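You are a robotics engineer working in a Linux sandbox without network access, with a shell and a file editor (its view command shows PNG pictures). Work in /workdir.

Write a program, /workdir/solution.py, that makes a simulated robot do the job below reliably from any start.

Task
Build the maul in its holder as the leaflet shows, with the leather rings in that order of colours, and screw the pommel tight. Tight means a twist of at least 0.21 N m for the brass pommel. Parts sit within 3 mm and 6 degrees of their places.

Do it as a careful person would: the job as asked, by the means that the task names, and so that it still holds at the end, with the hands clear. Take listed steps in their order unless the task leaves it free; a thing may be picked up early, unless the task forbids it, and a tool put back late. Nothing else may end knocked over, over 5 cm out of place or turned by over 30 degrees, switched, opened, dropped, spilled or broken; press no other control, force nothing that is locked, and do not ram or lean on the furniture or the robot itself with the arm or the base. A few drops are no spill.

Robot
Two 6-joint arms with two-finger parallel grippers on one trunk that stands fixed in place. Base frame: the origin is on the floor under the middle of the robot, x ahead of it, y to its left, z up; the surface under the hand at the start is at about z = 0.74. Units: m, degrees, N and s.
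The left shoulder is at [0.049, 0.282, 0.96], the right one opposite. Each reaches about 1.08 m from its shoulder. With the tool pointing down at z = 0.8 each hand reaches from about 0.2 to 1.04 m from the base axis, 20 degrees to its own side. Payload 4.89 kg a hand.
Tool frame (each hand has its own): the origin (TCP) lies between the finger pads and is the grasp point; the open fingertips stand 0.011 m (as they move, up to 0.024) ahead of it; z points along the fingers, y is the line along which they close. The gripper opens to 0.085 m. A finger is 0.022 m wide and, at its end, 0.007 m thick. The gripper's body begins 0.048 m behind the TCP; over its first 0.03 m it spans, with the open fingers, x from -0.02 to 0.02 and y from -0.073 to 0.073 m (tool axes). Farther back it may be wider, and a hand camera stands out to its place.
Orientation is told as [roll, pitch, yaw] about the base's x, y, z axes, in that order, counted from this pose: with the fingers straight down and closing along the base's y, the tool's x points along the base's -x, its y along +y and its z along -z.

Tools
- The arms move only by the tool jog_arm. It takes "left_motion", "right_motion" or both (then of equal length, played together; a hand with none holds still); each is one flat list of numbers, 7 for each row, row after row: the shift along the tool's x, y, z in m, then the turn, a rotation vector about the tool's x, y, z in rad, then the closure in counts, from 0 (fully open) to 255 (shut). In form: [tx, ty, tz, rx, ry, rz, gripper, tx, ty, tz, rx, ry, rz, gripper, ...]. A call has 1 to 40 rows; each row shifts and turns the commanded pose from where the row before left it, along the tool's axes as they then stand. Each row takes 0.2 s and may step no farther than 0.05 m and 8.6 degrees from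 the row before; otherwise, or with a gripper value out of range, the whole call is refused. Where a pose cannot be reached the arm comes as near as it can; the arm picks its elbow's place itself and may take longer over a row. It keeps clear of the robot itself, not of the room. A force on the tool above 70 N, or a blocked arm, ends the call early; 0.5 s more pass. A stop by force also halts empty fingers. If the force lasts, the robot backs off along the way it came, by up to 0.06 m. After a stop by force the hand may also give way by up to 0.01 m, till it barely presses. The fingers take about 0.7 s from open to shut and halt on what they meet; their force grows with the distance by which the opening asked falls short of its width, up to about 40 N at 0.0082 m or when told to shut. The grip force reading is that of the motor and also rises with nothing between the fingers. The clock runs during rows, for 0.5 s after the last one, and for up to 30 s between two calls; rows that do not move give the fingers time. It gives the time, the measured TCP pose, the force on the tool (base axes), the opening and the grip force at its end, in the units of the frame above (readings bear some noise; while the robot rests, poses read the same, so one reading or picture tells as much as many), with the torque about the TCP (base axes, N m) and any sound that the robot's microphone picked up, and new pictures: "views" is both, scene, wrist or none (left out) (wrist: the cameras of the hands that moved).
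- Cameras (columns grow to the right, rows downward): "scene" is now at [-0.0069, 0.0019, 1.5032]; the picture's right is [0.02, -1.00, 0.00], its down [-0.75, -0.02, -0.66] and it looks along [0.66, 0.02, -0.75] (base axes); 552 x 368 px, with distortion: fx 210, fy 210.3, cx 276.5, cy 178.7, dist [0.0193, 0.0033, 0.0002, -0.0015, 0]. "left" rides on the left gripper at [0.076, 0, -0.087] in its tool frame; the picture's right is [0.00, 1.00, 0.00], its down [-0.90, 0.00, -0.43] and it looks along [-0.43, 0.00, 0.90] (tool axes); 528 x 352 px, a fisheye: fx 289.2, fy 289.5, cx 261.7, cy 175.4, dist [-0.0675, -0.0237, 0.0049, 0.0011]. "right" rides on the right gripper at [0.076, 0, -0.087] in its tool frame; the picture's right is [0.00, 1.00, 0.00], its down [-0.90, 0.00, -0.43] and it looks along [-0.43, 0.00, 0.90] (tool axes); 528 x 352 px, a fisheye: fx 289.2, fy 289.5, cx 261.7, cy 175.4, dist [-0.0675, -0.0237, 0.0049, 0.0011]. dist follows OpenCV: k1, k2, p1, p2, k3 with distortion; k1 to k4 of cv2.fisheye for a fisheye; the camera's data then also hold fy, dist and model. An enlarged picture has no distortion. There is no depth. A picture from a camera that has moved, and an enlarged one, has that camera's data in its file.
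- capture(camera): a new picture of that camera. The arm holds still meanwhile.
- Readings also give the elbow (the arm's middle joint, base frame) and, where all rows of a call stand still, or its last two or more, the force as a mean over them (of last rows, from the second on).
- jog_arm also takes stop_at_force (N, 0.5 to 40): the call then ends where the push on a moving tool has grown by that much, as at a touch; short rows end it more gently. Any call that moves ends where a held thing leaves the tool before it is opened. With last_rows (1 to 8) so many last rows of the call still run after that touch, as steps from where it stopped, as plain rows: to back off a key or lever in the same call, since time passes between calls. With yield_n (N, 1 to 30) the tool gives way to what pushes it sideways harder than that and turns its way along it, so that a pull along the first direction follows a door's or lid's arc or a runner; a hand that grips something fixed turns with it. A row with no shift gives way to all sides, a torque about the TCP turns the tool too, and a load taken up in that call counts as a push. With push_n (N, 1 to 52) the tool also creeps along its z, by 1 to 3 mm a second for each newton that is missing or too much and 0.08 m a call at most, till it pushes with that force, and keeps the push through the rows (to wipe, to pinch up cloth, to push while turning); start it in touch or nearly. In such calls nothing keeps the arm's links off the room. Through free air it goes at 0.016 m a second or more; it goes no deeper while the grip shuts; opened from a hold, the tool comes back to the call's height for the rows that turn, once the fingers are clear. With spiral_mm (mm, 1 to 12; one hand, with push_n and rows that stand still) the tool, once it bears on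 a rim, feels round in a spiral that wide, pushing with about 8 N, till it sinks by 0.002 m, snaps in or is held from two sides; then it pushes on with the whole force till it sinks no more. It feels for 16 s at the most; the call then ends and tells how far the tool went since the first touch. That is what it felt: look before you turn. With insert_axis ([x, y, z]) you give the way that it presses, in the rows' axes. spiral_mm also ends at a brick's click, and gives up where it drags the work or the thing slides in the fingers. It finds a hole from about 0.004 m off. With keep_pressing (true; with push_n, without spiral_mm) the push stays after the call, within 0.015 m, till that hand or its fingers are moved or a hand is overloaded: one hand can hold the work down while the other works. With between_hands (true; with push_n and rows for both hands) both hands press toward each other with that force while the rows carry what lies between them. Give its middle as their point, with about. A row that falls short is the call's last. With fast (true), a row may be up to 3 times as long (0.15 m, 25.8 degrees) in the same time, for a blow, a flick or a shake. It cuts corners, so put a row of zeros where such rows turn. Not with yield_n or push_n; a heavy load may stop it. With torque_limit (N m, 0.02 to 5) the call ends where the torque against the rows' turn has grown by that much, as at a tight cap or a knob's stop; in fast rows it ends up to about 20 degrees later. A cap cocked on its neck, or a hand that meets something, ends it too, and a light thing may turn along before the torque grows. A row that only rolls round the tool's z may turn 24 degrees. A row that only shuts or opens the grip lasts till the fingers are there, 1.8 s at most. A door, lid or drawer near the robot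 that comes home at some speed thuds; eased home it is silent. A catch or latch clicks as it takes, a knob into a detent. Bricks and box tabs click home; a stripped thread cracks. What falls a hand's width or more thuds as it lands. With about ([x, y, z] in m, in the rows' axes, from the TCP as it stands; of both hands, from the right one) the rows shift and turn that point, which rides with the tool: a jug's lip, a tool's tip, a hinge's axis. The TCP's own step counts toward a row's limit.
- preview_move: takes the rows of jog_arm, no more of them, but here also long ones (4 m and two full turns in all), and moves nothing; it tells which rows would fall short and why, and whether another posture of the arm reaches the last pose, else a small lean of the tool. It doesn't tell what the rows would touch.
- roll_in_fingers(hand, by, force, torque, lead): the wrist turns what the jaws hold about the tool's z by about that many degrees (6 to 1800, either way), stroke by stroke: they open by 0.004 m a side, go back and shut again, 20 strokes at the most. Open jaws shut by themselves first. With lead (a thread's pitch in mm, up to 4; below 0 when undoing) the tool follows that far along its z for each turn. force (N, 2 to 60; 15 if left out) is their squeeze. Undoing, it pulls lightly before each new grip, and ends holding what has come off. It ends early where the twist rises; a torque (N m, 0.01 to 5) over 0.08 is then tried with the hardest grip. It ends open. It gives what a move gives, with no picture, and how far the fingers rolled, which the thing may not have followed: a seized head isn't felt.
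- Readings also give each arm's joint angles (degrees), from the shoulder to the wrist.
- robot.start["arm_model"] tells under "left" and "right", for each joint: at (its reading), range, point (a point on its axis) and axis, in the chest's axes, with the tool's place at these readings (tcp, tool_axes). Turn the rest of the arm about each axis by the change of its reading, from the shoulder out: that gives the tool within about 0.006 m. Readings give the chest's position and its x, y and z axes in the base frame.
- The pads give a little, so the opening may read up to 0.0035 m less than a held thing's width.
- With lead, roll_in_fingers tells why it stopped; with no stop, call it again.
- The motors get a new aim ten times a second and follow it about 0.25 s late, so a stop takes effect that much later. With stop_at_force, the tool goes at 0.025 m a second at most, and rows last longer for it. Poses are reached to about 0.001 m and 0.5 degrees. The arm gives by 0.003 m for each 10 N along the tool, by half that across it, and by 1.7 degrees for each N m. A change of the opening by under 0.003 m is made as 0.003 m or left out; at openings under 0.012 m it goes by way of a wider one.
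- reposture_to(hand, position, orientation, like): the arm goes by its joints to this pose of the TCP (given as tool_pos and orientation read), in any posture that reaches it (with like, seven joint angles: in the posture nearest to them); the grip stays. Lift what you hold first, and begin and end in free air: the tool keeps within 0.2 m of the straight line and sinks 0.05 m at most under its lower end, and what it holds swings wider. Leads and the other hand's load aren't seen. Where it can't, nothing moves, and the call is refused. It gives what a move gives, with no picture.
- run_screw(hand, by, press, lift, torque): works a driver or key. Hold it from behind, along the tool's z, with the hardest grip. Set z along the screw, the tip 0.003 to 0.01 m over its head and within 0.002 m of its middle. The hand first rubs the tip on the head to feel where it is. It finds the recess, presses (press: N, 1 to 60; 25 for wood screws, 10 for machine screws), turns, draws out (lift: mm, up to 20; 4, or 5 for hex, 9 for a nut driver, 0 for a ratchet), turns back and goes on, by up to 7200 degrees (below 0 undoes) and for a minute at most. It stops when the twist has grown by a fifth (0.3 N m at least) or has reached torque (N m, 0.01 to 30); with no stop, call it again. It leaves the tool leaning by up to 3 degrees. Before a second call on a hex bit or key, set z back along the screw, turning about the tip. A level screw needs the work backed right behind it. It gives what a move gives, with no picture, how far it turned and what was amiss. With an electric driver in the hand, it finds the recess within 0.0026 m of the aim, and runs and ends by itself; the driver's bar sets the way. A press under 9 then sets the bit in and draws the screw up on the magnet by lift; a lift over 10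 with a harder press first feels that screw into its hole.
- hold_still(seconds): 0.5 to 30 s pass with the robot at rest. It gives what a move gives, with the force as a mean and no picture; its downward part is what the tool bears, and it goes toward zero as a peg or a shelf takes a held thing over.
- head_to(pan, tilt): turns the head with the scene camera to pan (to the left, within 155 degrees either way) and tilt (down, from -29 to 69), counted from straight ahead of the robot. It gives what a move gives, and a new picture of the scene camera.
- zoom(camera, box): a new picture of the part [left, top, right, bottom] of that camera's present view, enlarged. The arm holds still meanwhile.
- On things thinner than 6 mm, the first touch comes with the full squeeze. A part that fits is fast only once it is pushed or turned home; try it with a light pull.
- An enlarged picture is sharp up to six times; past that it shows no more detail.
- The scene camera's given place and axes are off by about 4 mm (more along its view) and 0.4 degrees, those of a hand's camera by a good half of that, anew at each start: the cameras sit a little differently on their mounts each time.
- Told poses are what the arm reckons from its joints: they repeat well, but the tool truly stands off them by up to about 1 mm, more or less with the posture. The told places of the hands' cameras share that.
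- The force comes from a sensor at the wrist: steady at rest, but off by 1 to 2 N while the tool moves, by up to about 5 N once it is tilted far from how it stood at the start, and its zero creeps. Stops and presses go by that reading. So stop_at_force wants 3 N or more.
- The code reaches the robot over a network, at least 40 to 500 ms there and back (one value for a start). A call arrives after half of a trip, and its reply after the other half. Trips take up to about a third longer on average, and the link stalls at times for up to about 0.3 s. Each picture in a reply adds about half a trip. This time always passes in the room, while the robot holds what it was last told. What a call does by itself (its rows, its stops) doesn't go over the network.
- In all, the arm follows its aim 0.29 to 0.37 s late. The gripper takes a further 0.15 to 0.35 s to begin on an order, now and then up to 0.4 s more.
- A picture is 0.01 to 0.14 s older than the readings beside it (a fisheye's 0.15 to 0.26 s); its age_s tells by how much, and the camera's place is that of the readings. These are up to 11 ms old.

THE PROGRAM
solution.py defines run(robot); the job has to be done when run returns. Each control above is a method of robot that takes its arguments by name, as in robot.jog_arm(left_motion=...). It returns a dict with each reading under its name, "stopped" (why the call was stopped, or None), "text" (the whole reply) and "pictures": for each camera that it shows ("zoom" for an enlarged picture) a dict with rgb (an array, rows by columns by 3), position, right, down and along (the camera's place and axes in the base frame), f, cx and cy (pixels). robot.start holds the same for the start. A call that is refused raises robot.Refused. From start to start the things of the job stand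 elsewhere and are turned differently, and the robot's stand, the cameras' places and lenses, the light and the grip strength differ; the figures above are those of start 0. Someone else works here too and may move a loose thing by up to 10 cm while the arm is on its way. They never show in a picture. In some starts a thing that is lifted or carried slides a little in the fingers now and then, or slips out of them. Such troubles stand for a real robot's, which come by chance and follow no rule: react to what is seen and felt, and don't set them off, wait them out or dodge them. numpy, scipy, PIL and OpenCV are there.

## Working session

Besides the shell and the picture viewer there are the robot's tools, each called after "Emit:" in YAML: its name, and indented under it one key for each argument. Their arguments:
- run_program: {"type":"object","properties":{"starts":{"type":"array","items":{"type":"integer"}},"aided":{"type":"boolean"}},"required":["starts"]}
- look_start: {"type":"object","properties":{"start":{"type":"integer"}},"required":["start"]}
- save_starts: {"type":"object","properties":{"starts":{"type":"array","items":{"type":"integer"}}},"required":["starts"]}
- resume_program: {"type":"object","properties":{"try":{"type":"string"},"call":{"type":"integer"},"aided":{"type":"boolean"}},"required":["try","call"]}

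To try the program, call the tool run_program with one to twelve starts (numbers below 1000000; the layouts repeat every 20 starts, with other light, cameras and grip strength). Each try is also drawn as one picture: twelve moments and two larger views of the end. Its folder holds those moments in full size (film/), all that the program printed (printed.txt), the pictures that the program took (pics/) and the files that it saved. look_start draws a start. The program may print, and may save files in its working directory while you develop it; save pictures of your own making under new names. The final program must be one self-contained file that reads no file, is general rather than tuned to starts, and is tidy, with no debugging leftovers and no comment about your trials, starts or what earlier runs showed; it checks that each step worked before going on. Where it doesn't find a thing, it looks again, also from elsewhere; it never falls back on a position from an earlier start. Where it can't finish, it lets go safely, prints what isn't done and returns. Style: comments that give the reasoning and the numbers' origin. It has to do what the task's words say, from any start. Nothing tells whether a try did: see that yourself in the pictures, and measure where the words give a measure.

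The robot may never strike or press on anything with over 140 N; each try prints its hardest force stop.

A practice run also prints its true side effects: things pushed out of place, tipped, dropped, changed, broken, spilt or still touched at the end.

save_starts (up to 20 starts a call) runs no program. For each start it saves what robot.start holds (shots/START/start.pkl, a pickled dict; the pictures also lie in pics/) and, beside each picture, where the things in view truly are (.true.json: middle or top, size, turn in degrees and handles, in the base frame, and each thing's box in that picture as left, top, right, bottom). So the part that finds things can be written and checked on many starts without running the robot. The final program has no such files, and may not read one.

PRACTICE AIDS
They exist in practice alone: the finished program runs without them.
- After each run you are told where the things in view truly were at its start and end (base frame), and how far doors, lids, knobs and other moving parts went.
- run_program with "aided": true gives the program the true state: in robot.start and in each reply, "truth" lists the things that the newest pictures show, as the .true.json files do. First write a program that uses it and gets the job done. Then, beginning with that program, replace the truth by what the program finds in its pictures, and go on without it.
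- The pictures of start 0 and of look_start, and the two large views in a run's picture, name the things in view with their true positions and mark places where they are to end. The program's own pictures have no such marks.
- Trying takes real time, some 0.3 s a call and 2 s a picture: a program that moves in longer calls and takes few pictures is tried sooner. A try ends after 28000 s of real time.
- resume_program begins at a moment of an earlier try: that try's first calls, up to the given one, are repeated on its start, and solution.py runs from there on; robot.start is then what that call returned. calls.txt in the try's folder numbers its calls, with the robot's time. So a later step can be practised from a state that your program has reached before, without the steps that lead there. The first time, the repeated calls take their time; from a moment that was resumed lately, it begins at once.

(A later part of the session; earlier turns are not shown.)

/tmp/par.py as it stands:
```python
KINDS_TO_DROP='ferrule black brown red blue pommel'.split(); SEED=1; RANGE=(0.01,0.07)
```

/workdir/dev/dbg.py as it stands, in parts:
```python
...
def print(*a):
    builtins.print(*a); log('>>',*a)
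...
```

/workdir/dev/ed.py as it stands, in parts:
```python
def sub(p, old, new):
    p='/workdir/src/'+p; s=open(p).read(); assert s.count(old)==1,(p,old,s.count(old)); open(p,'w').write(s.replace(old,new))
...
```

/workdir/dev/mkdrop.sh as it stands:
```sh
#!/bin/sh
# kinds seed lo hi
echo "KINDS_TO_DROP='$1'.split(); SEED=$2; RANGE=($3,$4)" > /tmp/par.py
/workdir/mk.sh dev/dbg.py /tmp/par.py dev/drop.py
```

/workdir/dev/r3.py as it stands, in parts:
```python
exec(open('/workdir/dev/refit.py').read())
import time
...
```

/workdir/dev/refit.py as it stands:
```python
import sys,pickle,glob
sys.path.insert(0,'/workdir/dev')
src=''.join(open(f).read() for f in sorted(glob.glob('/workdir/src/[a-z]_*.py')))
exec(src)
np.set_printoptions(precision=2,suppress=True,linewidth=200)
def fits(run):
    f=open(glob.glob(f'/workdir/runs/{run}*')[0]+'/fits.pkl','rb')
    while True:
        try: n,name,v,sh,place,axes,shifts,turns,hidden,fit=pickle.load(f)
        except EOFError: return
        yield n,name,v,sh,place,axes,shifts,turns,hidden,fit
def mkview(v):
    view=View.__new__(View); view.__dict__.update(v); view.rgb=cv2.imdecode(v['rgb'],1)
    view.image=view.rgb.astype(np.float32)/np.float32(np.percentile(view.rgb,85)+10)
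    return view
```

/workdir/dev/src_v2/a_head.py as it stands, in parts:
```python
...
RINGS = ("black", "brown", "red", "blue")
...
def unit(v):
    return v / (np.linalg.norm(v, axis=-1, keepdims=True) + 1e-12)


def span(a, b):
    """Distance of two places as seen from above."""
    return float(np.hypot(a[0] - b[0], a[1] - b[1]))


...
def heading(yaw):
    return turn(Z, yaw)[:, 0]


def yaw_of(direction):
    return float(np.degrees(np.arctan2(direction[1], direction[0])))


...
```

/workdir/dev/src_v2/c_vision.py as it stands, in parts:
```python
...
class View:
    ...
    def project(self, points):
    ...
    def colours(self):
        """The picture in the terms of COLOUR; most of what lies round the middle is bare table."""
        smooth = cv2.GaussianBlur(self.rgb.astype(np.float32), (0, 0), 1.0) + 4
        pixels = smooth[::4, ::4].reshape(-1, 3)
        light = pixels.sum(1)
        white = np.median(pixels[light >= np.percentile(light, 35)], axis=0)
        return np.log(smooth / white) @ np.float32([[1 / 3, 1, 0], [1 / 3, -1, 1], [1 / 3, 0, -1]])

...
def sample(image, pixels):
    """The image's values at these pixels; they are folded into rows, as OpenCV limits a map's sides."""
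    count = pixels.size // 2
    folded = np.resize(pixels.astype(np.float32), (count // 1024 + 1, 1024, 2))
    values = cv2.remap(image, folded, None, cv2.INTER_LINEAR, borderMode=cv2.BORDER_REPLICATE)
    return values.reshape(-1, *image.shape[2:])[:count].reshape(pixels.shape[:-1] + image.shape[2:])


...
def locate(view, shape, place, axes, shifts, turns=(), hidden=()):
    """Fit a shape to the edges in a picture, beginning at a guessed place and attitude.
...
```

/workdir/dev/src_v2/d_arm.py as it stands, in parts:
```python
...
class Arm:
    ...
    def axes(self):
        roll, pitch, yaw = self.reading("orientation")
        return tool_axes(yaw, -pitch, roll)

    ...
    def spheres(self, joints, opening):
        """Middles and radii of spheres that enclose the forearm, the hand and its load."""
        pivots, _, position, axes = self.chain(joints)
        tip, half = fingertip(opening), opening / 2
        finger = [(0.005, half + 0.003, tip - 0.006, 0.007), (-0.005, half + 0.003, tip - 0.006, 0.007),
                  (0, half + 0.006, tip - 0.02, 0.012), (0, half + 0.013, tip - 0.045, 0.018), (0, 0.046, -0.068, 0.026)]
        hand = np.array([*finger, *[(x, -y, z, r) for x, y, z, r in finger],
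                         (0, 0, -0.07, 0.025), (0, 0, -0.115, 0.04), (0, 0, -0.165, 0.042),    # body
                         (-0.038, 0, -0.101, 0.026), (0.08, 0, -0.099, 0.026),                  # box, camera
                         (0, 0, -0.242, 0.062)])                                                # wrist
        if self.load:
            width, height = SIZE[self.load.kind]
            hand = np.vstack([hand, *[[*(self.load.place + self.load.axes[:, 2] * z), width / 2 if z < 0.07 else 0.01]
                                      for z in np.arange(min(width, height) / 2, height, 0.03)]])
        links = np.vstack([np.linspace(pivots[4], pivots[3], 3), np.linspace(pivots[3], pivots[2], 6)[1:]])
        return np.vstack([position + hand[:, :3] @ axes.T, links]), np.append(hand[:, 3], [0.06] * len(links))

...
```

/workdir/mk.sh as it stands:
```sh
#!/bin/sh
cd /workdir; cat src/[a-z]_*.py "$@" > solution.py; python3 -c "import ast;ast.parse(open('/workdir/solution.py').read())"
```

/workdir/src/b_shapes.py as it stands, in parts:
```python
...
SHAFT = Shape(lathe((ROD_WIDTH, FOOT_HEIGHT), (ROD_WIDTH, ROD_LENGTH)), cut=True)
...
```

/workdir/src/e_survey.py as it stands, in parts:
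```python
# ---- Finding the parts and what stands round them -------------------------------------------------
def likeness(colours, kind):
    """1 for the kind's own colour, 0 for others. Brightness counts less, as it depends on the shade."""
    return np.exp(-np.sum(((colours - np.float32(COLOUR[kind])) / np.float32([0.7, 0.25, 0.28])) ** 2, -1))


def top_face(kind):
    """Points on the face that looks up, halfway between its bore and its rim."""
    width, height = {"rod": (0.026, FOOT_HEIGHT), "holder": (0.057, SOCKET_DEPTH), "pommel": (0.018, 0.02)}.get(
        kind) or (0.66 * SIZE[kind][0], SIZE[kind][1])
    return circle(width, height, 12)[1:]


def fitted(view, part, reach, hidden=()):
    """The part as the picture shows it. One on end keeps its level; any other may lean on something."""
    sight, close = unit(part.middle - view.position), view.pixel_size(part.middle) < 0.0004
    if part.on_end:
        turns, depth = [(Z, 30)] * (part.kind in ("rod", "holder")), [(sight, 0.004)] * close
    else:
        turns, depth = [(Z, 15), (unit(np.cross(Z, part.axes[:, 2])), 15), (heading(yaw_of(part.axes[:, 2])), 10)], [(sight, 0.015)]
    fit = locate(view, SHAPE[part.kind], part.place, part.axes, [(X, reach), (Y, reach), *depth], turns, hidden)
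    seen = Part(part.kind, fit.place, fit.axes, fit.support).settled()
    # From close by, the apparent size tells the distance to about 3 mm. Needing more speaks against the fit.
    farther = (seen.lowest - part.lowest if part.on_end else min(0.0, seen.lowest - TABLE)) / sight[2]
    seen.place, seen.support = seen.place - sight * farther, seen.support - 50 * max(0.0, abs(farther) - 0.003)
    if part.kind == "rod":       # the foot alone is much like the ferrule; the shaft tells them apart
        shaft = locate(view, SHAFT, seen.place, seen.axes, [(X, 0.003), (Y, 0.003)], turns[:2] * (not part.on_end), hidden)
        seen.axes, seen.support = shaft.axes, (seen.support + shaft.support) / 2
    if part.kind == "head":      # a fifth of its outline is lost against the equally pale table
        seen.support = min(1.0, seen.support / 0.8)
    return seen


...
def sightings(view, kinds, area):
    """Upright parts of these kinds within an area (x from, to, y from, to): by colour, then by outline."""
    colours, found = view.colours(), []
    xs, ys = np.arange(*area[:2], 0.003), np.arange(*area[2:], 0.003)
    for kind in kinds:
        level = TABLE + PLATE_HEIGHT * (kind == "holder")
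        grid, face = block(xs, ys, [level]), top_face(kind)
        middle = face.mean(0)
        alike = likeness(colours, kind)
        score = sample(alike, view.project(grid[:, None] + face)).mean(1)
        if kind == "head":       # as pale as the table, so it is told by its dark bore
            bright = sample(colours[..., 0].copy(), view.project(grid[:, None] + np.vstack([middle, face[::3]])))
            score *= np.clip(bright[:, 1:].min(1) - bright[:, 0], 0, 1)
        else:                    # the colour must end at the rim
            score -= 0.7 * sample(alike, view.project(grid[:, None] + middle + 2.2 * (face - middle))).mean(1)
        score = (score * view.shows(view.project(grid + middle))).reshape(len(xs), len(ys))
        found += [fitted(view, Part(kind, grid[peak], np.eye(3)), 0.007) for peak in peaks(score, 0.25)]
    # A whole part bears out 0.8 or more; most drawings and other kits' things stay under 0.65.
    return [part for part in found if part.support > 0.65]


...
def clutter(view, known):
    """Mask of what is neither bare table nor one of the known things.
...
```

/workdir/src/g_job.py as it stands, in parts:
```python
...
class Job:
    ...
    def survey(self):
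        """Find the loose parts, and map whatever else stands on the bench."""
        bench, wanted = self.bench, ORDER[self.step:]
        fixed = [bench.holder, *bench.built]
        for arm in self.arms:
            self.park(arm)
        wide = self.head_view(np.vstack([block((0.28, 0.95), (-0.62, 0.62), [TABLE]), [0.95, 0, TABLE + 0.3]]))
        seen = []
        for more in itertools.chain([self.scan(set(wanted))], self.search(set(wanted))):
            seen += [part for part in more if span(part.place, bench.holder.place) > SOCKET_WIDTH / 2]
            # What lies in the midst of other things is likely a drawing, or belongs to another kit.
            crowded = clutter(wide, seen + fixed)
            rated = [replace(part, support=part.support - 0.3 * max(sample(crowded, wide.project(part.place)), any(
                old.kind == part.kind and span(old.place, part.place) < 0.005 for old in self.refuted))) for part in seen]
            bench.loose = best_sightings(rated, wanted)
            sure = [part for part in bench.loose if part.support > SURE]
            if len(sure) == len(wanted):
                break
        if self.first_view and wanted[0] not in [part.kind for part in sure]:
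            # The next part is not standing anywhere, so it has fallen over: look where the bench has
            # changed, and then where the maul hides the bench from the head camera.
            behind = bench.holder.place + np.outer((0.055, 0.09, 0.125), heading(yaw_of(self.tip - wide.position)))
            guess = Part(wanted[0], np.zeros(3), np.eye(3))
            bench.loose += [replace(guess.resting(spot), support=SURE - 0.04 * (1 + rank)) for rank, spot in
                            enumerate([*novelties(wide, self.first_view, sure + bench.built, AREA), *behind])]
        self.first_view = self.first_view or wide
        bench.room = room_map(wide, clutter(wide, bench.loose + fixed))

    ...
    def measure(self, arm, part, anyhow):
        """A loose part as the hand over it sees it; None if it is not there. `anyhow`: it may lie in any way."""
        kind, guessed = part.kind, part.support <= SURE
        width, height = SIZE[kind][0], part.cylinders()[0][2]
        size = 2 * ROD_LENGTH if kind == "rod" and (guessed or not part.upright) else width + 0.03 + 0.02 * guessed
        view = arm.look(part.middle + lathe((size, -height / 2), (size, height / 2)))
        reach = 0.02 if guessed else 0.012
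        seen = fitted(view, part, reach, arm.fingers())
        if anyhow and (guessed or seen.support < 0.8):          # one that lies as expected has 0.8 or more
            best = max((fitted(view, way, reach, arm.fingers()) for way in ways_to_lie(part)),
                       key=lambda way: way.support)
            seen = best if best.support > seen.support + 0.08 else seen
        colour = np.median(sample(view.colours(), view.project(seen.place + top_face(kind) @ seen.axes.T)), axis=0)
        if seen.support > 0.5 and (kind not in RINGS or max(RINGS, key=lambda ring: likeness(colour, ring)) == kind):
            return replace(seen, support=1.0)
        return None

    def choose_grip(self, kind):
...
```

```bash
cd /workdir && cat dev/ed.py && python3 - <<'E'
import sys; sys.path.insert(0,'dev')
from ed import *
sub('g_job.py','''            seen = best if best.support > seen.support + 0.08 else seen
        colour = np.median(sample(view.colours(), view.project(seen.place + top_face(kind) @ seen.axes.T)), axis=0)
        if seen.support > 0.5 and (kind not in RINGS or max(RINGS, key=lambda ring: likeness(colour, ring)) == kind):
            return replace(seen, support=1.0)
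        return None
''','''            seen = best if best.support > max(seen.support + 0.08, CHANCE) else seen
        colour = np.median(sample(view.colours(), view.project(seen.place + top_face(kind) @ seen.axes.T)), axis=0)
        if kind in RINGS and max(RINGS, key=lambda ring: likeness(colour, ring)) != kind:
            return None
        return replace(seen, support=1.0) if seen.support > (CHANCE if guessed else 0.5) else None
''')
sub('e_survey.py','''    # A whole part bears out 0.8 or more; most drawings and other kits' things stay under 0.65.
    return [part for part in found if part.support > 0.65]''','''    return [part for part in found if part.support > CHANCE]''')
sub('e_survey.py','''def likeness(colours, kind):''','''CHANCE = 0.65           # a whole part bears out 0.8 or more of its edges; other things seldom reach this much


def likeness(colours, kind):''')
sub('e_survey.py','''        turns, depth = [(Z, 15), (unit(np.cross(Z, part.axes[:, 2])), 15), (heading(yaw_of(part.axes[:, 2])), 10)], [(sight, 0.015)]
''','''        ahead = heading(yaw_of(part.axes[:, 2]))
        turns, depth = [(Z, 15), (np.cross(Z, ahead), 15), (ahead, 10)], [(sight, 0.015)]
''')
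sub('e_survey.py','''        shaft = locate(view, SHAFT, seen.place, seen.axes, [(X, 0.003), (Y, 0.003)], turns[:2] * (not part.on_end), hidden)
''','''        swings = [] if part.on_end else turns[:2]
        shaft = locate(view, SHAFT, seen.place, seen.axes, [(X, 0.003), (Y, 0.003)], swings, hidden)
''')
E
awk 'length>120{print FILENAME": "FNR": "length}' src/*.py; sed -n 1,200p dev/p1.py | head -60
```

```text
def sub(p, old, new):
    p='/workdir/src/'+p; s=open(p).read(); assert s.count(old)==1,(p,old,s.count(old)); open(p,'w').write(s.replace(old,new))
def between(p, a, b, new):
    p='/workdir/src/'+p; s=open(p).read(); assert s.count(a)==1,(p,a,s.count(a)); i=s.index(a); j=s.index(b,i); open(p,'w').write(s[:i]+new+s[j:])
src/d_arm.py: 146: 121
src/g_job.py: 116: 122
exec(open('/workdir/dev/base.py').read())
class R: start=pickle.load(open('/workdir/shots/0/start.pkl','rb'))
def setarm(a,pose):
    j=a.solve(pose,a.joints); assert j is not None,pose
    r=a.link.readings; r[a.name+'_tool_pos']=pose[:3]; r[a.name+'_orientation']=[0,-pose[4],(pose[3]+180)%360-180]; r[a.name+'_joint angles']=np.insert(j,2,0)
NOTE=[]
def follow(a,poses,opening=None):
    if a.load and len(poses)>1: NOTE.append('h%d'%(1000*(poses[0][2] if len(poses)>4 else a.position[2])-740))
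    for p in poses: setarm(a,p)
    if opening: a.link.readings[a.name+'_grip_width']=opening
    if a.is_at(park_pose(a)): NOTE.append('P')
Arm.follow=follow
def bench(s):
    d=load(s); seen=[]
    for i,area in enumerate([(0.55,0.93,-0.02,0.45),(0.55,0.93,-0.45,0.02),(0.28,0.58,-0.02,0.45),(0.28,0.58,-0.45,0.02)]):
        seen+=sightings(View(d[f't{i}']),list(COLOUR),area)
    v=View(d['wide']); cr=clutter(v,seen)
    parts=best_sightings([replace(p,support=p.support-0.3*sample(cr,v.project(p.place))) for p in seen],ORDER+['holder'])
    J=Job(R); b=J.bench; b.room=room_map(v,clutter(v,parts)); b.holder=[p for p in parts if p.kind=='holder'][0]; b.loose=[p for p in parts if p.kind!='holder']
    return J,b
for s in STARTS:
    J,b=bench(s)
    for a in J.arms: setarm(a,park_pose(a))
    out=[]; t0=time.time(); low=min(p.support for p in b.loose)
    for k in ORDER:
        J.tried=[]; NOTE.clear()
        try:
            a,p,pose=J.choose_grip(k); o=J.other(a)
            kn,un=b.clearance(a.spheres(a.solve(pose,a.joints),spread(k)),but=p)
            J.hover(a,pose,HOVER,spread(k)); setarm(a,pose); a.link.readings[a.name+'_grip_width']=grip_width(k); b.loose.remove(p); a.note_load(p); setarm(a,raised(pose,LIFT))
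            J.travel(a,a.pose_for(b.holder.place+Z*0.034 if k=='rod' else J.tip+Z*ABOVE_TIP,station_yaw(a))); J.watch(o)
            out.append(f"{k[:3]}{a.name[0].upper()}{pose[3]:.0f}/{pose[4]:.0f}"+(f"({kn*1000:.0f},{un*1000:.0f})" if min(kn,un)<0.008 else '')+''.join(NOTE))
        except Trouble as t: out.append(f'[{k}: {t}]')
        a.load=None; setarm(a,J.post(a)); b.built.append(Part(k,b.seat(J.step),np.eye(3)))
    print(s,f'{low:.2f}',' '.join(out),round(time.time()-t0),flush=True)
```

```bash
cd /workdir && python3 - <<'E'
import sys; sys.path.insert(0,'dev')
from ed import *
sub('d_arm.py','''                  (0, half + 0.006, tip - 0.02, 0.012), (0, half + 0.013, tip - 0.045, 0.018), (0, 0.046, -0.068, 0.026)]
''','''                  (0, half + 0.006, tip - 0.02, 0.012), (0, half + 0.013, tip - 0.045, 0.018),
                  (0, 0.046, -0.068, 0.026)]
''')
sub('g_job.py','''            crowded = clutter(wide, seen + fixed)
            rated = [replace(part, support=part.support - 0.3 * max(sample(crowded, wide.project(part.place)), any(
                old.kind == part.kind and span(old.place, part.place) < 0.005 for old in self.refuted))) for part in seen]
''','''            crowded, rated = clutter(wide, seen + fixed), []
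            for part in seen:
                doubtful = sample(crowded, wide.project(part.place)) or any(
                    old.kind == part.kind and span(old.place, part.place) < 0.005 for old in self.refuted)
                rated.append(replace(part, support=part.support - 0.3 * doubtful))
''')
E
python3 - <<'E'
exec(open('/workdir/dev/refit.py').read())
m=np.zeros((10,10),np.uint8); m[3:6,3:6]=1
d=sample(m,np.array([4.,4.])) or any([False]); print(repr(d),0.9-0.3*d)
E
dev/mkdrop.sh "ferrule black brown red blue pommel" 1 0.01 0.07
```

```text
array(1, dtype=uint8) 0.6000000000000001
```

Emit:
run_program:
  starts: [17,19]
  aided: true

```text
start 17: the program ran to its end; ended at 1608 s after 526 calls; force stops 0; side effects: none; picture: runs/027_start17/film.png
truly, at the start (base frame, m): core rod middle [0.803, -0.051, 0.84], turned -115.0 degrees; maul head middle [0.476, -0.001, 0.771], turned -87.0 degrees; brass ferrule middle [0.675, -0.221, 0.746], turned 119.0 degrees; leather ring middle [0.701, -0.059, 0.745], turned 39.0 degrees; leather ring middle [0.827, 0.114, 0.745], turned 97.0 degrees; leather ring middle [0.688, -0.124, 0.745], turned 177.0 degrees; leather ring middle [0.514, -0.109, 0.745], turned 59.0 degrees; leather ring middle [0.599, 0.024, 0.745], turned 44.0 degrees; leather ring middle [0.564, -0.044, 0.745], turned -94.0 degrees; leather ring middle [0.672, 0.227, 0.745], turned 81.0 degrees; leather ring middle [0.74, -0.218, 0.745], turned -28.0 degrees; leather ring middle [0.766, 0.132, 0.745], turned -165.0 degrees; brass pommel middle [0.766, -0.121, 0.752], turned 25.0 degrees; pony jaw middle [0.608, -0.389, 0.831], turned -90.0 degrees; pony jaw middle [0.53, -0.389, 0.831], turned -90.0 degrees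; silver concho middle [0.755, 0.332, 0.762], turned 90.0 degrees
truly, at the end (base frame, m): core rod middle [0.7, 0.03, 0.852], turned -90.0 degrees; maul head middle [0.7, 0.029, 0.796], turned -87.0 degrees; brass ferrule middle [0.701, 0.03, 0.833], turned -167.0 degrees; leather ring middle [0.7, -0.06, 0.745], turned 38.0 degrees; leather ring middle [0.7, 0.03, 0.855], turned 96.0 degrees; leather ring middle [0.701, 0.03, 0.91], turned -149.0 degrees; leather ring middle [0.701, 0.03, 0.899], turned 42.0 degrees; leather ring middle [0.701, 0.03, 0.888], turned 144.0 degrees; leather ring middle [0.7, 0.03, 0.877], turned -93.0 degrees; leather ring middle [0.607, 0.66, 0.745], turned 40.0 degrees; leather ring middle [0.7, 0.029, 0.866], turned 107.0 degrees; leather ring middle [0.701, 0.03, 0.844], turned -157.0 degrees; brass pommel middle [0.766, -0.121, 0.752], turned 25.0 degrees; pony jaw middle [0.53, -0.389, 0.831], turned -90.0 degrees; pony jaw middle [0.608, -0.389, 0.831], turned -90.0 degrees; spacer block middle [0.452, -0.395, 0.793], turned -90.0 degrees
Step 3, ferrule: test drop.
Step 4, black ring: test drop.
Step 5, brown ring: test drop.
Step 6, brown ring: test drop.
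Step 7, red ring: test drop.
Step 8, blue ring: test drop.
Step 9, red ring: test drop.
Step 10, brown ring: test drop.
Step 11, brown ring: no brown ring was found within reach.
Step 11, brown ring: no brown ring was found within reach.
Step 11, brown ring: no brown ring was found within reach.
Step 11, brown ring: no brown ring was found within reach.
Step 11, brown ring: no brown ring was found within reach.
Step 11, brown ring: no brown ring was found within reach.
Step 11, brown ring: no brown ring was found within reach.
Step 11, brown ring: no brown ring was found within reach.
Not finished: the brown ring could not be fitted. Still to do: brown ring, black ring, pommel.

start 19: the program ran to its end; ended at 1411 s after 456 calls; force stops 0; side effects: none; picture: runs/027_start19/film.png
truly, at the start (base frame, m): core rod middle [0.462, -0.102, 0.84], turned 123.0 degrees; maul head middle [0.676, 0.106, 0.771], turned -65.0 degrees; brass ferrule middle [0.555, -0.058, 0.746], turned -29.0 degrees; leather ring middle [0.701, -0.117, 0.745], turned -170.0 degrees; leather ring middle [0.683, 0.183, 0.745], turned -126.0 degrees; leather ring middle [0.532, 0.03, 0.745], turned 44.0 degrees; leather ring middle [0.432, -0.004, 0.745], turned -123.0 degrees; leather ring middle [0.699, -0.211, 0.745], turned 117.0 degrees; leather ring middle [0.432, 0.06, 0.745], turned -156.0 degrees; leather ring middle [0.768, -0.265, 0.745], turned -54.0 degrees; leather ring middle [0.531, -0.153, 0.745], turned -134.0 degrees; leather ring middle [0.449, 0.166, 0.745], turned 12.0 degrees; brass pommel middle [0.389, -0.1, 0.752], turned 172.0 degrees; pony jaw middle [0.558, -0.439, 0.831], turned -90.0 degrees; pony jaw middle [0.48, -0.439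, 0.831], turned -90.0 degrees; spacer block middle [0.402, -0.445, 0.793], turned -90.0 degrees
truly, at the end (base frame, m): core rod middle [0.65, -0.02, 0.852], turned 150.0 degrees; maul head middle [0.65, -0.019, 0.796], turned -65.0 degrees; brass ferrule middle [0.65, -0.019, 0.833], turned -138.0 degrees; leather ring middle [0.701, -0.117, 0.745], turned -170.0 degrees; leather ring middle [0.61, 0.816, 0.757], turned -87.0 degrees; leather ring middle [0.65, -0.019, 0.855], turned 44.0 degrees; leather ring middle [0.65, -0.019, 0.877], turned -122.0 degrees; leather ring middle [0.65, -0.02, 0.888], turned -112.0 degrees; leather ring middle [0.196, 0.032, 0.063], turned -5.0 degrees; leather ring middle [0.768, -0.265, 0.745], turned -54.0 degrees; leather ring middle [0.65, -0.019, 0.866], turned 21.0 degrees; leather ring middle [0.649, -0.02, 0.844], turned 179.0 degrees; brass pommel middle [0.389, -0.1, 0.752], turned 172.0 degrees; pony jaw middle [0.558, -0.439, 0.831], turned -90.0 degrees; pony jaw middle [0.48, -0.439, 0.831], turned -90.0 degrees; spacer block middle [0.402, -0.445, 0.793], turned -90.0 degrees
Step 3, ferrule: test drop.
Step 4, black ring: test drop.
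Step 5, brown ring: test drop.
Step 6, brown ring: test drop.
Step 7, red ring: test drop.
Step 8, blue ring: test drop.
Step 9, red ring: test drop.
Step 9, red ring: no red ring was found within reach.
Step 9, red ring: no red ring was found within reach.
Step 9, red ring: no red ring was found within reach.
Step 9, red ring: no red ring was found within reach.
Step 9, red ring: no red ring was found within reach.
Step 9, red ring: no red ring was found within reach.
Step 9, red ring: no red ring was found within reach.
Not finished: the red ring could not be fitted. Still to do: red ring, brown ring, brown ring, black ring, pommel.
```

```bash
cd /workdir; grep -h -B3 "left the tool\|leaves the tool\|held thing" runs/01[3-8]*/log.txt | grep "^#" | cut -c1-170 | awk '{print}' | grep -B1 "held" | grep -v "^--" | cut -c1-150 | head -60
```

```text
#31 55.4 jog_ r [ 353.9 -225.8  965.4] [0.0, 0.0, 29.9] F [0.3, 0.4, -2.8] T [-0.08, 0.07, -0.01] w 0.0099 30.9   
#32 57.5 jog_ r [493.4 -80.9 965.9] [0.3, 0.2, 39.3] F [0.0, 0.0, 0.3] T [0.03, 0.0, 0.0] w 0.0 22.2  stopped in row 7 (right hand): the held thing le
#185 410.6 jog_ l [ 688.3 -161.7  808.7] [0.0, -0.1, -44.8] F [-0.3, 0.4, -1.4] T [-0.07, -0.05, 0.0] w 0.0316 31.3   
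#186 412.7 jog_ l [ 688.6 -161.9 1009.4] [0.0, -0.3, -44.8] F [-0.2, 0.4, -0.5] T [-0.06, -0.04, -0.02] w 0.0232 0.1  stopped in row 7 (left hand): th
#38 71.9 jog_ l [674.6  99.  792.8] [-0.3, -35.7, -44.8] F [-0.24, 0.44, -0.11] T [-0.06, -0.07, -0.01] w 0.0528 38.9   
#39 73.3 jog_ l [674.7  99.2 832.6] [0.1, -35.4, -45.0] F [0.2, 1.0, -0.7] T [-0.16, -0.01, -0.09] w 0.0424 0.0  stopped in row 3 (left hand): the hel
#192 500.3 jog_ r [ 501.5 -180.7  807.5] [0.0, 0.1, 44.9] F [0.2, 0.0, -1.9] T [0.01, 0.02, -0.02] w 0.0312 39.1   
#193 503.2 jog_ r [ 565.3 -156.1 1008.7] [-0.2, 0.0, 44.9] F [0.0, 0.6, -0.9] T [-0.06, -0.01, -0.05] w 0.0207 0.1  stopped in row 10 (right hand): th
#51 141.0 jog_ l [647.5 -27.1 832.6] [0.0, -35.9, -14.8] F [-1.4, 2.4, -1.3] T [-0.31, -0.08, -0.09] w 0.054 28.2   
#52 142.8 jog_ l [647.1 -27.2 982.6] [0.0, -35.9, -14.8] F [-1.5, 2.1, -0.1] T [-0.29, -0.12, -0.07] w 0.0452 0.2  stopped in row 6 (left hand): the h
#86 200.3 jog_ l [522.9 -78.8 807.7] [-0.4, -35.9, -44.9] F [0.7, -1.5, 0.8] T [0.23, 0.12, 0.0] w 0.0326 43.9   
#87 201.9 jog_ l [562.5  -5.4 837.9] [-0.1, -36.2, -44.8] F [0.5, -1.1, 1.2] T [0.21, 0.12, -0.01] w 0.0248 0.0  stopped in row 5 (left hand): the hel
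#42 67.3 jog_ l [709.2 271.9 792.6] [0.0, -35.8, -45.1] F [-1.45, -1.64, 1.43] T [0.3, -0.07, 0.19] w 0.0533 26.8   
#43 68.5 jog_ l [709.  271.8 832.8] [0.1, -35.9, -45.1] F [-1.4, -1.3, 1.0] T [0.22, -0.11, 0.17] w 0.0452 0.2  stopped in row 3 (left hand): the held
#38 79.3 jog_ l [454.9  56.6 792.9] [0.1, -36.0, -45.1] F [1.15, -1.5, 2.78] T [0.33, 0.32, 0.05] w 0.0528 29.3   
#39 80.5 jog_ l [454.7  56.5 832.8] [0.1, -36.0, -45.1] F [0.9, -1.6, 1.7] T [0.27, 0.23, 0.07] w 0.0429 0.0  stopped in row 3 (left hand): the held t
#123 306.8 jog_ l [ 442.2 -127.7  807.8] [0.1, -35.9, -45.3] F [1.1, -1.1, 1.7] T [0.22, 0.25, 0.01] w 0.0363 29.2   
#124 309.3 jog_ l [515.5  -5.2 926.8] [0.1, -36.1, -45.2] F [1.4, -1.6, 2.3] T [0.32, 0.32, 0.03] w 0.0284 0.1  stopped in row 10 (left hand): the hel
#195 484.7 jog_ l [551.4 197.1 767.9] [-0.1, -0.1, -45.0] F [-0.12, -0.11, 1.42] T [-0.08, 0.01, 0.0] w 0.0308 29.7   
#196 486.0 jog_ l [551.4 197.  808.1] [-0.1, -0.1, -45.0] F [0.2, -0.1, 1.0] T [0.0, 0.03, -0.01] w 0.0205 0.0  stopped in row 3 (left hand): the held
#178 418.4 jog_ l [ 688.4 -162.1  807.1] [-0.1, 0.0, -45.0] F [-0.3, 0.0, -1.6] T [0.0, -0.07, 0.01] w 0.0316 32.1   
#179 421.6 jog_ l [ 648.2  -59.2 1014.6] [-0.3, -0.2, -45.0] F [0.1, -0.1, 0.2] T [0.03, 0.01, 0.01] w 0.0232 0.0  stopped in row 13 (left hand): the 
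#73 168.5 jog_ l [596.  139.2 807.4] [-0.1, -35.8, -45.0] F [0.5, 2.5, 0.5] T [-0.21, 0.13, -0.23] w 0.034 32.6   
#74 171.1 jog_ l [ 600.2   77.9 1015.5] [0.0, -35.7, -44.9] F [0.9, 2.7, 1.7] T [-0.18, 0.26, -0.25] w 0.0256 0.1  stopped in row 10 (left hand): the 
```

View /workdir/runs/027_start19/film.png

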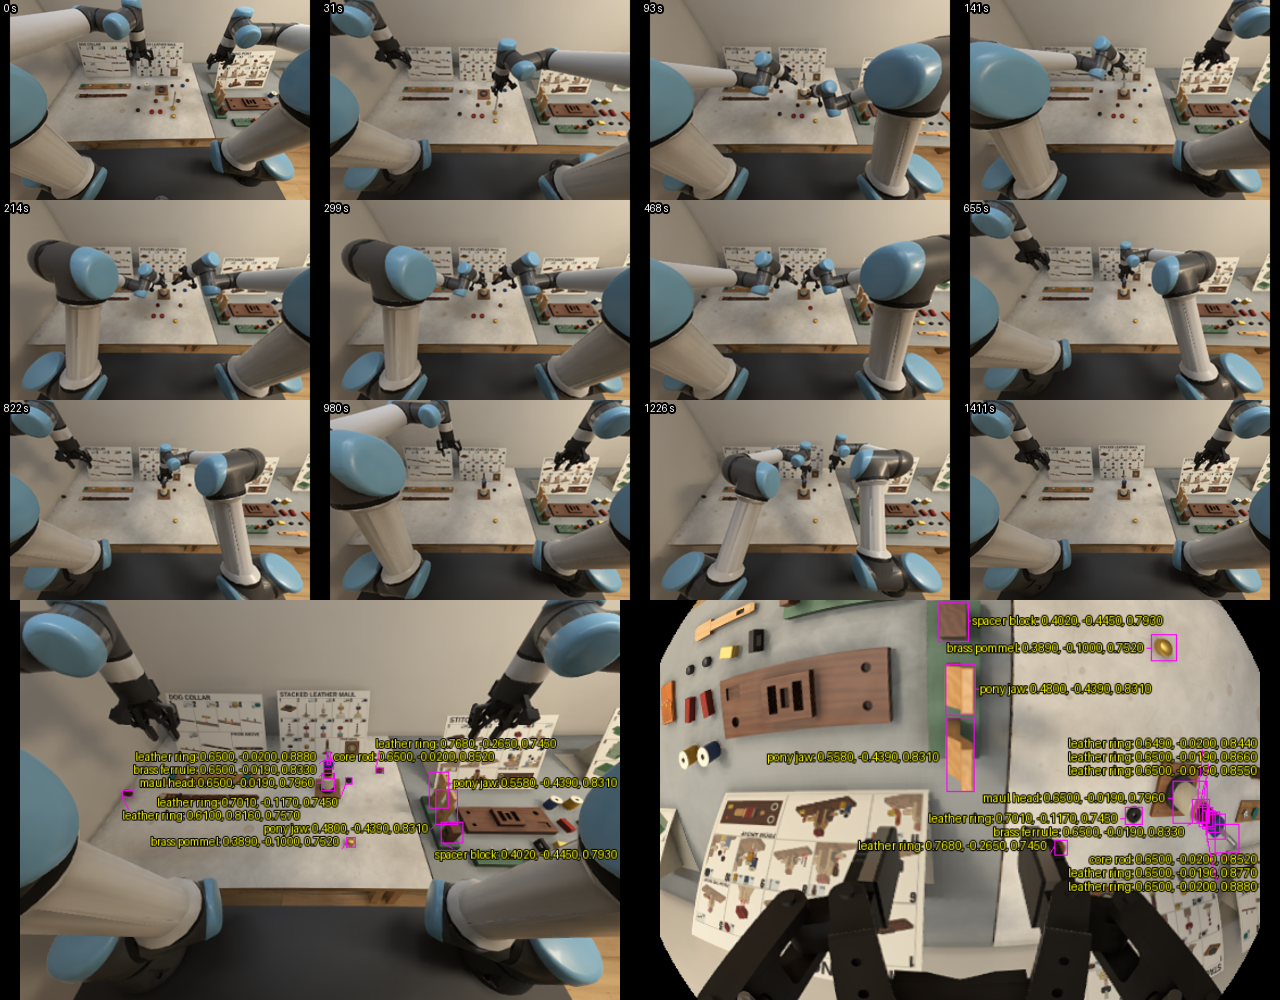

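```bash
cd /workdir && dev/mkdrop.sh "rod head pommel" 2 0.03 0.12
```

```text
(no output)
```

Emit:
run_program:
  starts: [3,6,9,10]
  aided: true

```text
start 3: the program crashed; ended at 371 s after 155 calls; force stops 0; side effects: none; picture: runs/028_start3/film.png
truly, at the start (base frame, m): core rod middle [0.354, -0.226, 0.84], turned -106.0 degrees; maul head middle [0.656, -0.096, 0.771], turned 32.0 degrees; brass ferrule middle [0.751, -0.222, 0.746], turned -53.0 degrees; leather ring middle [0.679, -0.264, 0.745], turned -54.0 degrees; leather ring middle [0.721, 0.029, 0.745], turned 180.0 degrees; leather ring middle [0.656, 0.173, 0.745], turned -169.0 degrees; leather ring middle [0.468, 0.029, 0.745], turned -6.0 degrees; leather ring middle [0.566, -0.18, 0.745], turned 165.0 degrees; leather ring middle [0.42, 0.165, 0.745], turned -7.0 degrees; leather ring middle [0.477, -0.074, 0.745], turned 49.0 degrees; leather ring middle [0.482, 0.167, 0.745], turned -139.0 degrees; leather ring middle [0.691, 0.108, 0.745], turned 45.0 degrees; brass pommel middle [0.737, -0.083, 0.752], turned 153.0 degrees; pony jaw middle [0.508, -0.389, 0.831], turned -90.0 degrees; pony jaw middle [0.43, -0.389, 0.831], turned -90.0 degrees; spacer block middle [0.352, -0.395, 0.793], turned -90.0 degrees
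truly, at the end (base frame, m): core rod middle [0.412, 0.029, 0.754], turned -93.0 degrees; maul head middle [0.656, -0.096, 0.771], turned 32.0 degrees; brass ferrule middle [0.751, -0.222, 0.746], turned -53.0 degrees; leather ring middle [0.679, -0.264, 0.745], turned -54.0 degrees; leather ring middle [0.721, 0.029, 0.745], turned 180.0 degrees; leather ring middle [0.656, 0.173, 0.745], turned -169.0 degrees; leather ring middle [0.467, 0.029, 0.746], turned -6.0 degrees; leather ring middle [0.566, -0.18, 0.745], turned 165.0 degrees; leather ring middle [0.42, 0.165, 0.745], turned -7.0 degrees; leather ring middle [0.477, -0.074, 0.745], turned 49.0 degrees; leather ring middle [0.482, 0.167, 0.745], turned -139.0 degrees; leather ring middle [0.691, 0.108, 0.745], turned 45.0 degrees; brass pommel middle [0.737, -0.083, 0.752], turned 153.0 degrees; pony jaw middle [0.508, -0.389, 0.831], turned -90.0 degrees; pony jaw middle [0.43, -0.389, 0.831], turned -90.0 degrees; silver concho middle [0.655, 0.332, 0.762], turned 90.0 degrees
Step 1, rod: test drop.
Step 1, rod: no rod was found within reach.
Step 1, rod: no rod was found within reach.
Step 1, rod: no rod was found within reach.
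Traceback (most recent call last):
  File "solution.py", line 1479, in run
    try: _run(robot)
         ~~~~^^^^^^^
  File "solution.py", line 1413, in run
    job.build()
    ~~~~~~~~~^^
  File "solution.py", line 1401, in build
    self.add(kind, attempt)
    ~~~~~~~~^^^^^^^^^^^^^^^
  File "solution.py", line 1361, in add
    arm = self.fetch(kind)
  File "solution.py", line 1154, in fetch
    arm = self.take(kind)
  File "solution.py", line 1473, in g
    return f(self,*a,**k)
  File "solution.py", line 1115, in take
    seen = self.measure(arm, part, anyhow=True)
  File "solution.py", line 1072, in measure
    seen = fitted(view, part, reach, arm.fingers())
  File "solution.py", line 672, in fitted
    shaft = locate(view, SHAFT, seen.place, seen.axes, [(X, 0.003), (Y, 0.003)], swings, hidden)
  File "solution.py", line 1443, in locate
    fit=_locate(view, shape, place, axes, shifts, turns, hidden)
  File "solution.py", line 348, in locate
    ticks = [np.linspace(-1, 1, 2 * int(np.ceil(r / pixel / step)) + 1) for r in reach[:2]]
             ~~~~~~~~~~~^^^^^^^^^^^^^^^^^^^^^^^^^^^^^^^^^^^^^^^^^^^^^^^
ValueError: Number of samples, -13, must be non-negative.

start 6: the program ran to its end; ended at 976 s after 363 calls; force stops 0; side effects: none; picture: runs/028_start6/film.png
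truly, at the start (base frame, m): core rod middle [0.71, -0.041, 0.84], turned 43.0 degrees; maul head middle [0.448, 0.078, 0.771], turned -137.0 degrees; brass ferrule middle [0.496, -0.021, 0.746], turned -123.0 degrees; leather ring middle [0.467, -0.098, 0.745], turned -142.0 degrees; leather ring middle [0.57, 0.192, 0.745], turned 46.0 degrees; leather ring middle [0.442, -0.199, 0.745], turned -84.0 degrees; leather ring middle [0.632, 0.251, 0.745], turned 78.0 degrees; leather ring middle [0.735, -0.248, 0.745], turned -27.0 degrees; leather ring middle [0.695, 0.11, 0.745], turned 172.0 degrees; leather ring middle [0.605, -0.115, 0.745], turned 132.0 degrees; leather ring middle [0.507, -0.236, 0.745], turned -112.0 degrees; leather ring middle [0.47, 0.234, 0.745], turned 37.0 degrees; brass pommel middle [0.696, -0.12, 0.752], turned -46.0 degrees; silver concho middle [0.655, 0.332, 0.762], turned 90.0 degrees; leather rosette middle [0.655, 0.394, 0.759], turned -90.0 degrees; pony jaw middle [0.508, -0.389, 0.831], turned -90.0 degrees
truly, at the end (base frame, m): core rod middle [0.279, 0.23, 0.752], turned 67.0 degrees; maul head middle [0.423, 0.081, 0.771], turned -137.0 degrees; brass ferrule middle [0.496, -0.021, 0.746], turned -123.0 degrees; leather ring middle [0.467, -0.098, 0.745], turned -142.0 degrees; leather ring middle [0.57, 0.192, 0.745], turned 46.0 degrees; leather ring middle [0.442, -0.199, 0.745], turned -84.0 degrees; leather ring middle [0.632, 0.251, 0.745], turned 78.0 degrees; leather ring middle [0.735, -0.248, 0.745], turned -27.0 degrees; leather ring middle [0.695, 0.11, 0.745], turned 172.0 degrees; leather ring middle [0.605, -0.115, 0.745], turned 132.0 degrees; leather ring middle [0.507, -0.236, 0.745], turned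 -112.0 degrees; leather ring middle [0.47, 0.234, 0.745], turned 37.0 degrees; brass pommel middle [0.696, -0.12, 0.752], turned -46.0 degrees; pony jaw middle [0.508, -0.389, 0.831], turned -90.0 degrees; pony jaw middle [0.43, -0.389, 0.831], turned -90.0 degrees; spacer block middle [0.352, -0.395, 0.793], turned -90.0 degrees
Step 1, rod: test drop.
Step 1, rod: no hand got round the rod.
Step 1, rod: no hand got round the rod.
Step 1, rod: no hand got round the rod.
Step 1, rod: no hand got round the rod.
Step 1, rod: no hand got round the rod.
Step 1, rod: the right arm fell short: out of reach.
Step 1, rod: the right arm fell short: out of reach.
Not finished: the rod could not be fitted. Still to do: rod, head, ferrule, black ring, brown ring, brown ring, red ring, blue ring, red ring, brown ring, brown ring, black ring, pommel.

start 9: the program ran to its end; ended at 962 s after 369 calls; force stops 0; side effects: none; picture: runs/028_start9/film.png
truly, at the start (base frame, m): core rod middle [0.633, -0.146, 0.84], turned 51.0 degrees; maul head middle [0.553, 0.173, 0.771], turned 177.0 degrees; brass ferrule middle [0.557, -0.083, 0.746], turned 44.0 degrees; leather ring middle [0.469, -0.029, 0.745], turned -130.0 degrees; leather ring middle [0.498, 0.241, 0.745], turned -10.0 degrees; leather ring middle [0.507, -0.162, 0.745], turned -148.0 degrees; leather ring middle [0.337, 0.151, 0.745], turned 177.0 degrees; leather ring middle [0.427, 0.035, 0.745], turned -139.0 degrees; leather ring middle [0.665, 0.195, 0.745], turned 11.0 degrees; leather ring middle [0.679, 0.124, 0.745], turned 40.0 degrees; leather ring middle [0.45, 0.146, 0.745], turned -170.0 degrees; leather ring middle [0.377, 0.239, 0.745], turned 120.0 degrees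; brass pommel middle [0.34, -0.096, 0.752], turned -72.0 degrees; pony jaw middle [0.508, -0.389, 0.831], turned -90.0 degrees; pony jaw middle [0.43, -0.389, 0.831], turned -90.0 degrees; silver concho middle [0.655, 0.332, 0.762], turned 90.0 degrees
truly, at the end (base frame, m): core rod middle [0.6, 0.03, 0.852], turned -92.0 degrees; maul head middle [0.6, 0.03, 0.796], turned 54.0 degrees; brass ferrule middle [0.6, 0.03, 0.833], turned -38.0 degrees; leather ring middle [0.6, 0.03, 0.932], turned -151.0 degrees; leather ring middle [0.6, 0.03, 0.855], turned -22.0 degrees; leather ring middle [0.6, 0.03, 0.921], turned -169.0 degrees; leather ring middle [0.6, 0.03, 0.899], turned 160.0 degrees; leather ring middle [0.6, 0.03, 0.888], turned -154.0 degrees; leather ring middle [0.6, 0.03, 0.877], turned -3.0 degrees; leather ring middle [0.6, 0.03, 0.91], turned 51.0 degrees; leather ring middle [0.6, 0.03, 0.866], turned 148.0 degrees; leather ring middle [0.599, 0.03, 0.844], turned 148.0 degrees; brass pommel middle [0.6, 0.03, 0.95], turned -143.0 degrees; pony jaw middle [0.508, -0.389, 0.831], turned -90.0 degrees; pony jaw middle [0.43, -0.389, 0.831], turned -90.0 degrees; spacer block middle [0.352, -0.395, 0.793], turned -90.0 degrees
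Step 1, rod: test drop.
Step 2, head: test drop.
Step 6, brown ring: the left arm fell short: stopped in row 7 (left hand): the held thing left the tool; the commanded pose is now the measured one.
Step 13, pommel: the pommel is no longer where it was seen.
Step 13, pommel: the right arm fell short: stopped in row 5 (right hand): the held thing left the tool; the commanded pose is now the measured one.
The pommel took a twist of 0.50 N m.
The maul is built and its pommel is tight.

start 10: the program ran to its end; ended at 574 s after 229 calls; force stops 0; side effects: none; picture: runs/028_start10/film.png
truly, at the start (base frame, m): core rod middle [0.697, -0.114, 0.84], turned 105.0 degrees; maul head middle [0.617, 0.295, 0.771], turned -142.0 degrees; brass ferrule middle [0.48, -0.189, 0.746], turned 80.0 degrees; leather ring middle [0.515, -0.034, 0.745], turned -43.0 degrees; leather ring middle [0.554, -0.136, 0.745], turned 65.0 degrees; leather ring middle [0.666, 0.18, 0.745], turned -125.0 degrees; leather ring middle [0.556, 0.172, 0.745], turned 8.0 degrees; leather ring middle [0.373, -0.014, 0.745], turned 65.0 degrees; leather ring middle [0.471, 0.233, 0.745], turned -3.0 degrees; leather ring middle [0.385, -0.091, 0.745], turned 170.0 degrees; leather ring middle [0.476, 0.088, 0.745], turned -151.0 degrees; leather ring middle [0.717, 0.043, 0.745], turned -138.0 degrees; brass pommel middle [0.403, -0.148, 0.752], turned 159.0 degrees; pony jaw middle [0.508, -0.339, 0.831], turned -90.0 degrees; pony jaw middle [0.43, -0.339, 0.831], turned -90.0 degrees; jaw rack middle [0.43, -0.345, 0.752], turned -90.0 degrees
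truly, at the end (base frame, m): core rod middle [0.59, 0.053, 0.863], turned 100.0 degrees; maul head middle [0.617, 0.295, 0.771], turned -142.0 degrees; brass ferrule middle [0.48, -0.189, 0.746], turned 80.0 degrees; leather ring middle [0.515, -0.034, 0.745], turned -43.0 degrees; leather ring middle [0.554, -0.136, 0.745], turned 65.0 degrees; leather ring middle [0.666, 0.18, 0.745], turned -125.0 degrees; leather ring middle [0.556, 0.172, 0.745], turned 8.0 degrees; leather ring middle [0.373, -0.014, 0.745], turned 65.0 degrees; leather ring middle [0.471, 0.233, 0.745], turned -3.0 degrees; leather ring middle [0.385, -0.091, 0.745], turned 170.0 degrees; leather ring middle [0.476, 0.088, 0.745], turned -151.0 degrees; leather ring middle [0.717, 0.043, 0.745], turned -138.0 degrees; brass pommel middle [0.403, -0.148, 0.752], turned 159.0 degrees; pony jaw middle [0.508, -0.339, 0.831], turned -90.0 degrees; pony jaw middle [0.43, -0.339, 0.831], turned -90.0 degrees; spacer block middle [0.352, -0.345, 0.793], turned -90.0 degrees
Step 1, rod: test drop.
Step 1, rod: no rod was found within reach.
Step 1, rod: no rod was found within reach.
Step 1, rod: the rod is no longer where it was seen.
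Step 1, rod: no rod was found within reach.
Step 1, rod: no rod was found within reach.
Step 1, rod: no rod was found within reach.
Step 1, rod: the rod is no longer where it was seen.
Not finished: the rod could not be fitted. Still to do: rod, head, ferrule, black ring, brown ring, brown ring, red ring, blue ring, red ring, brown ring, brown ring, black ring, pommel.
```

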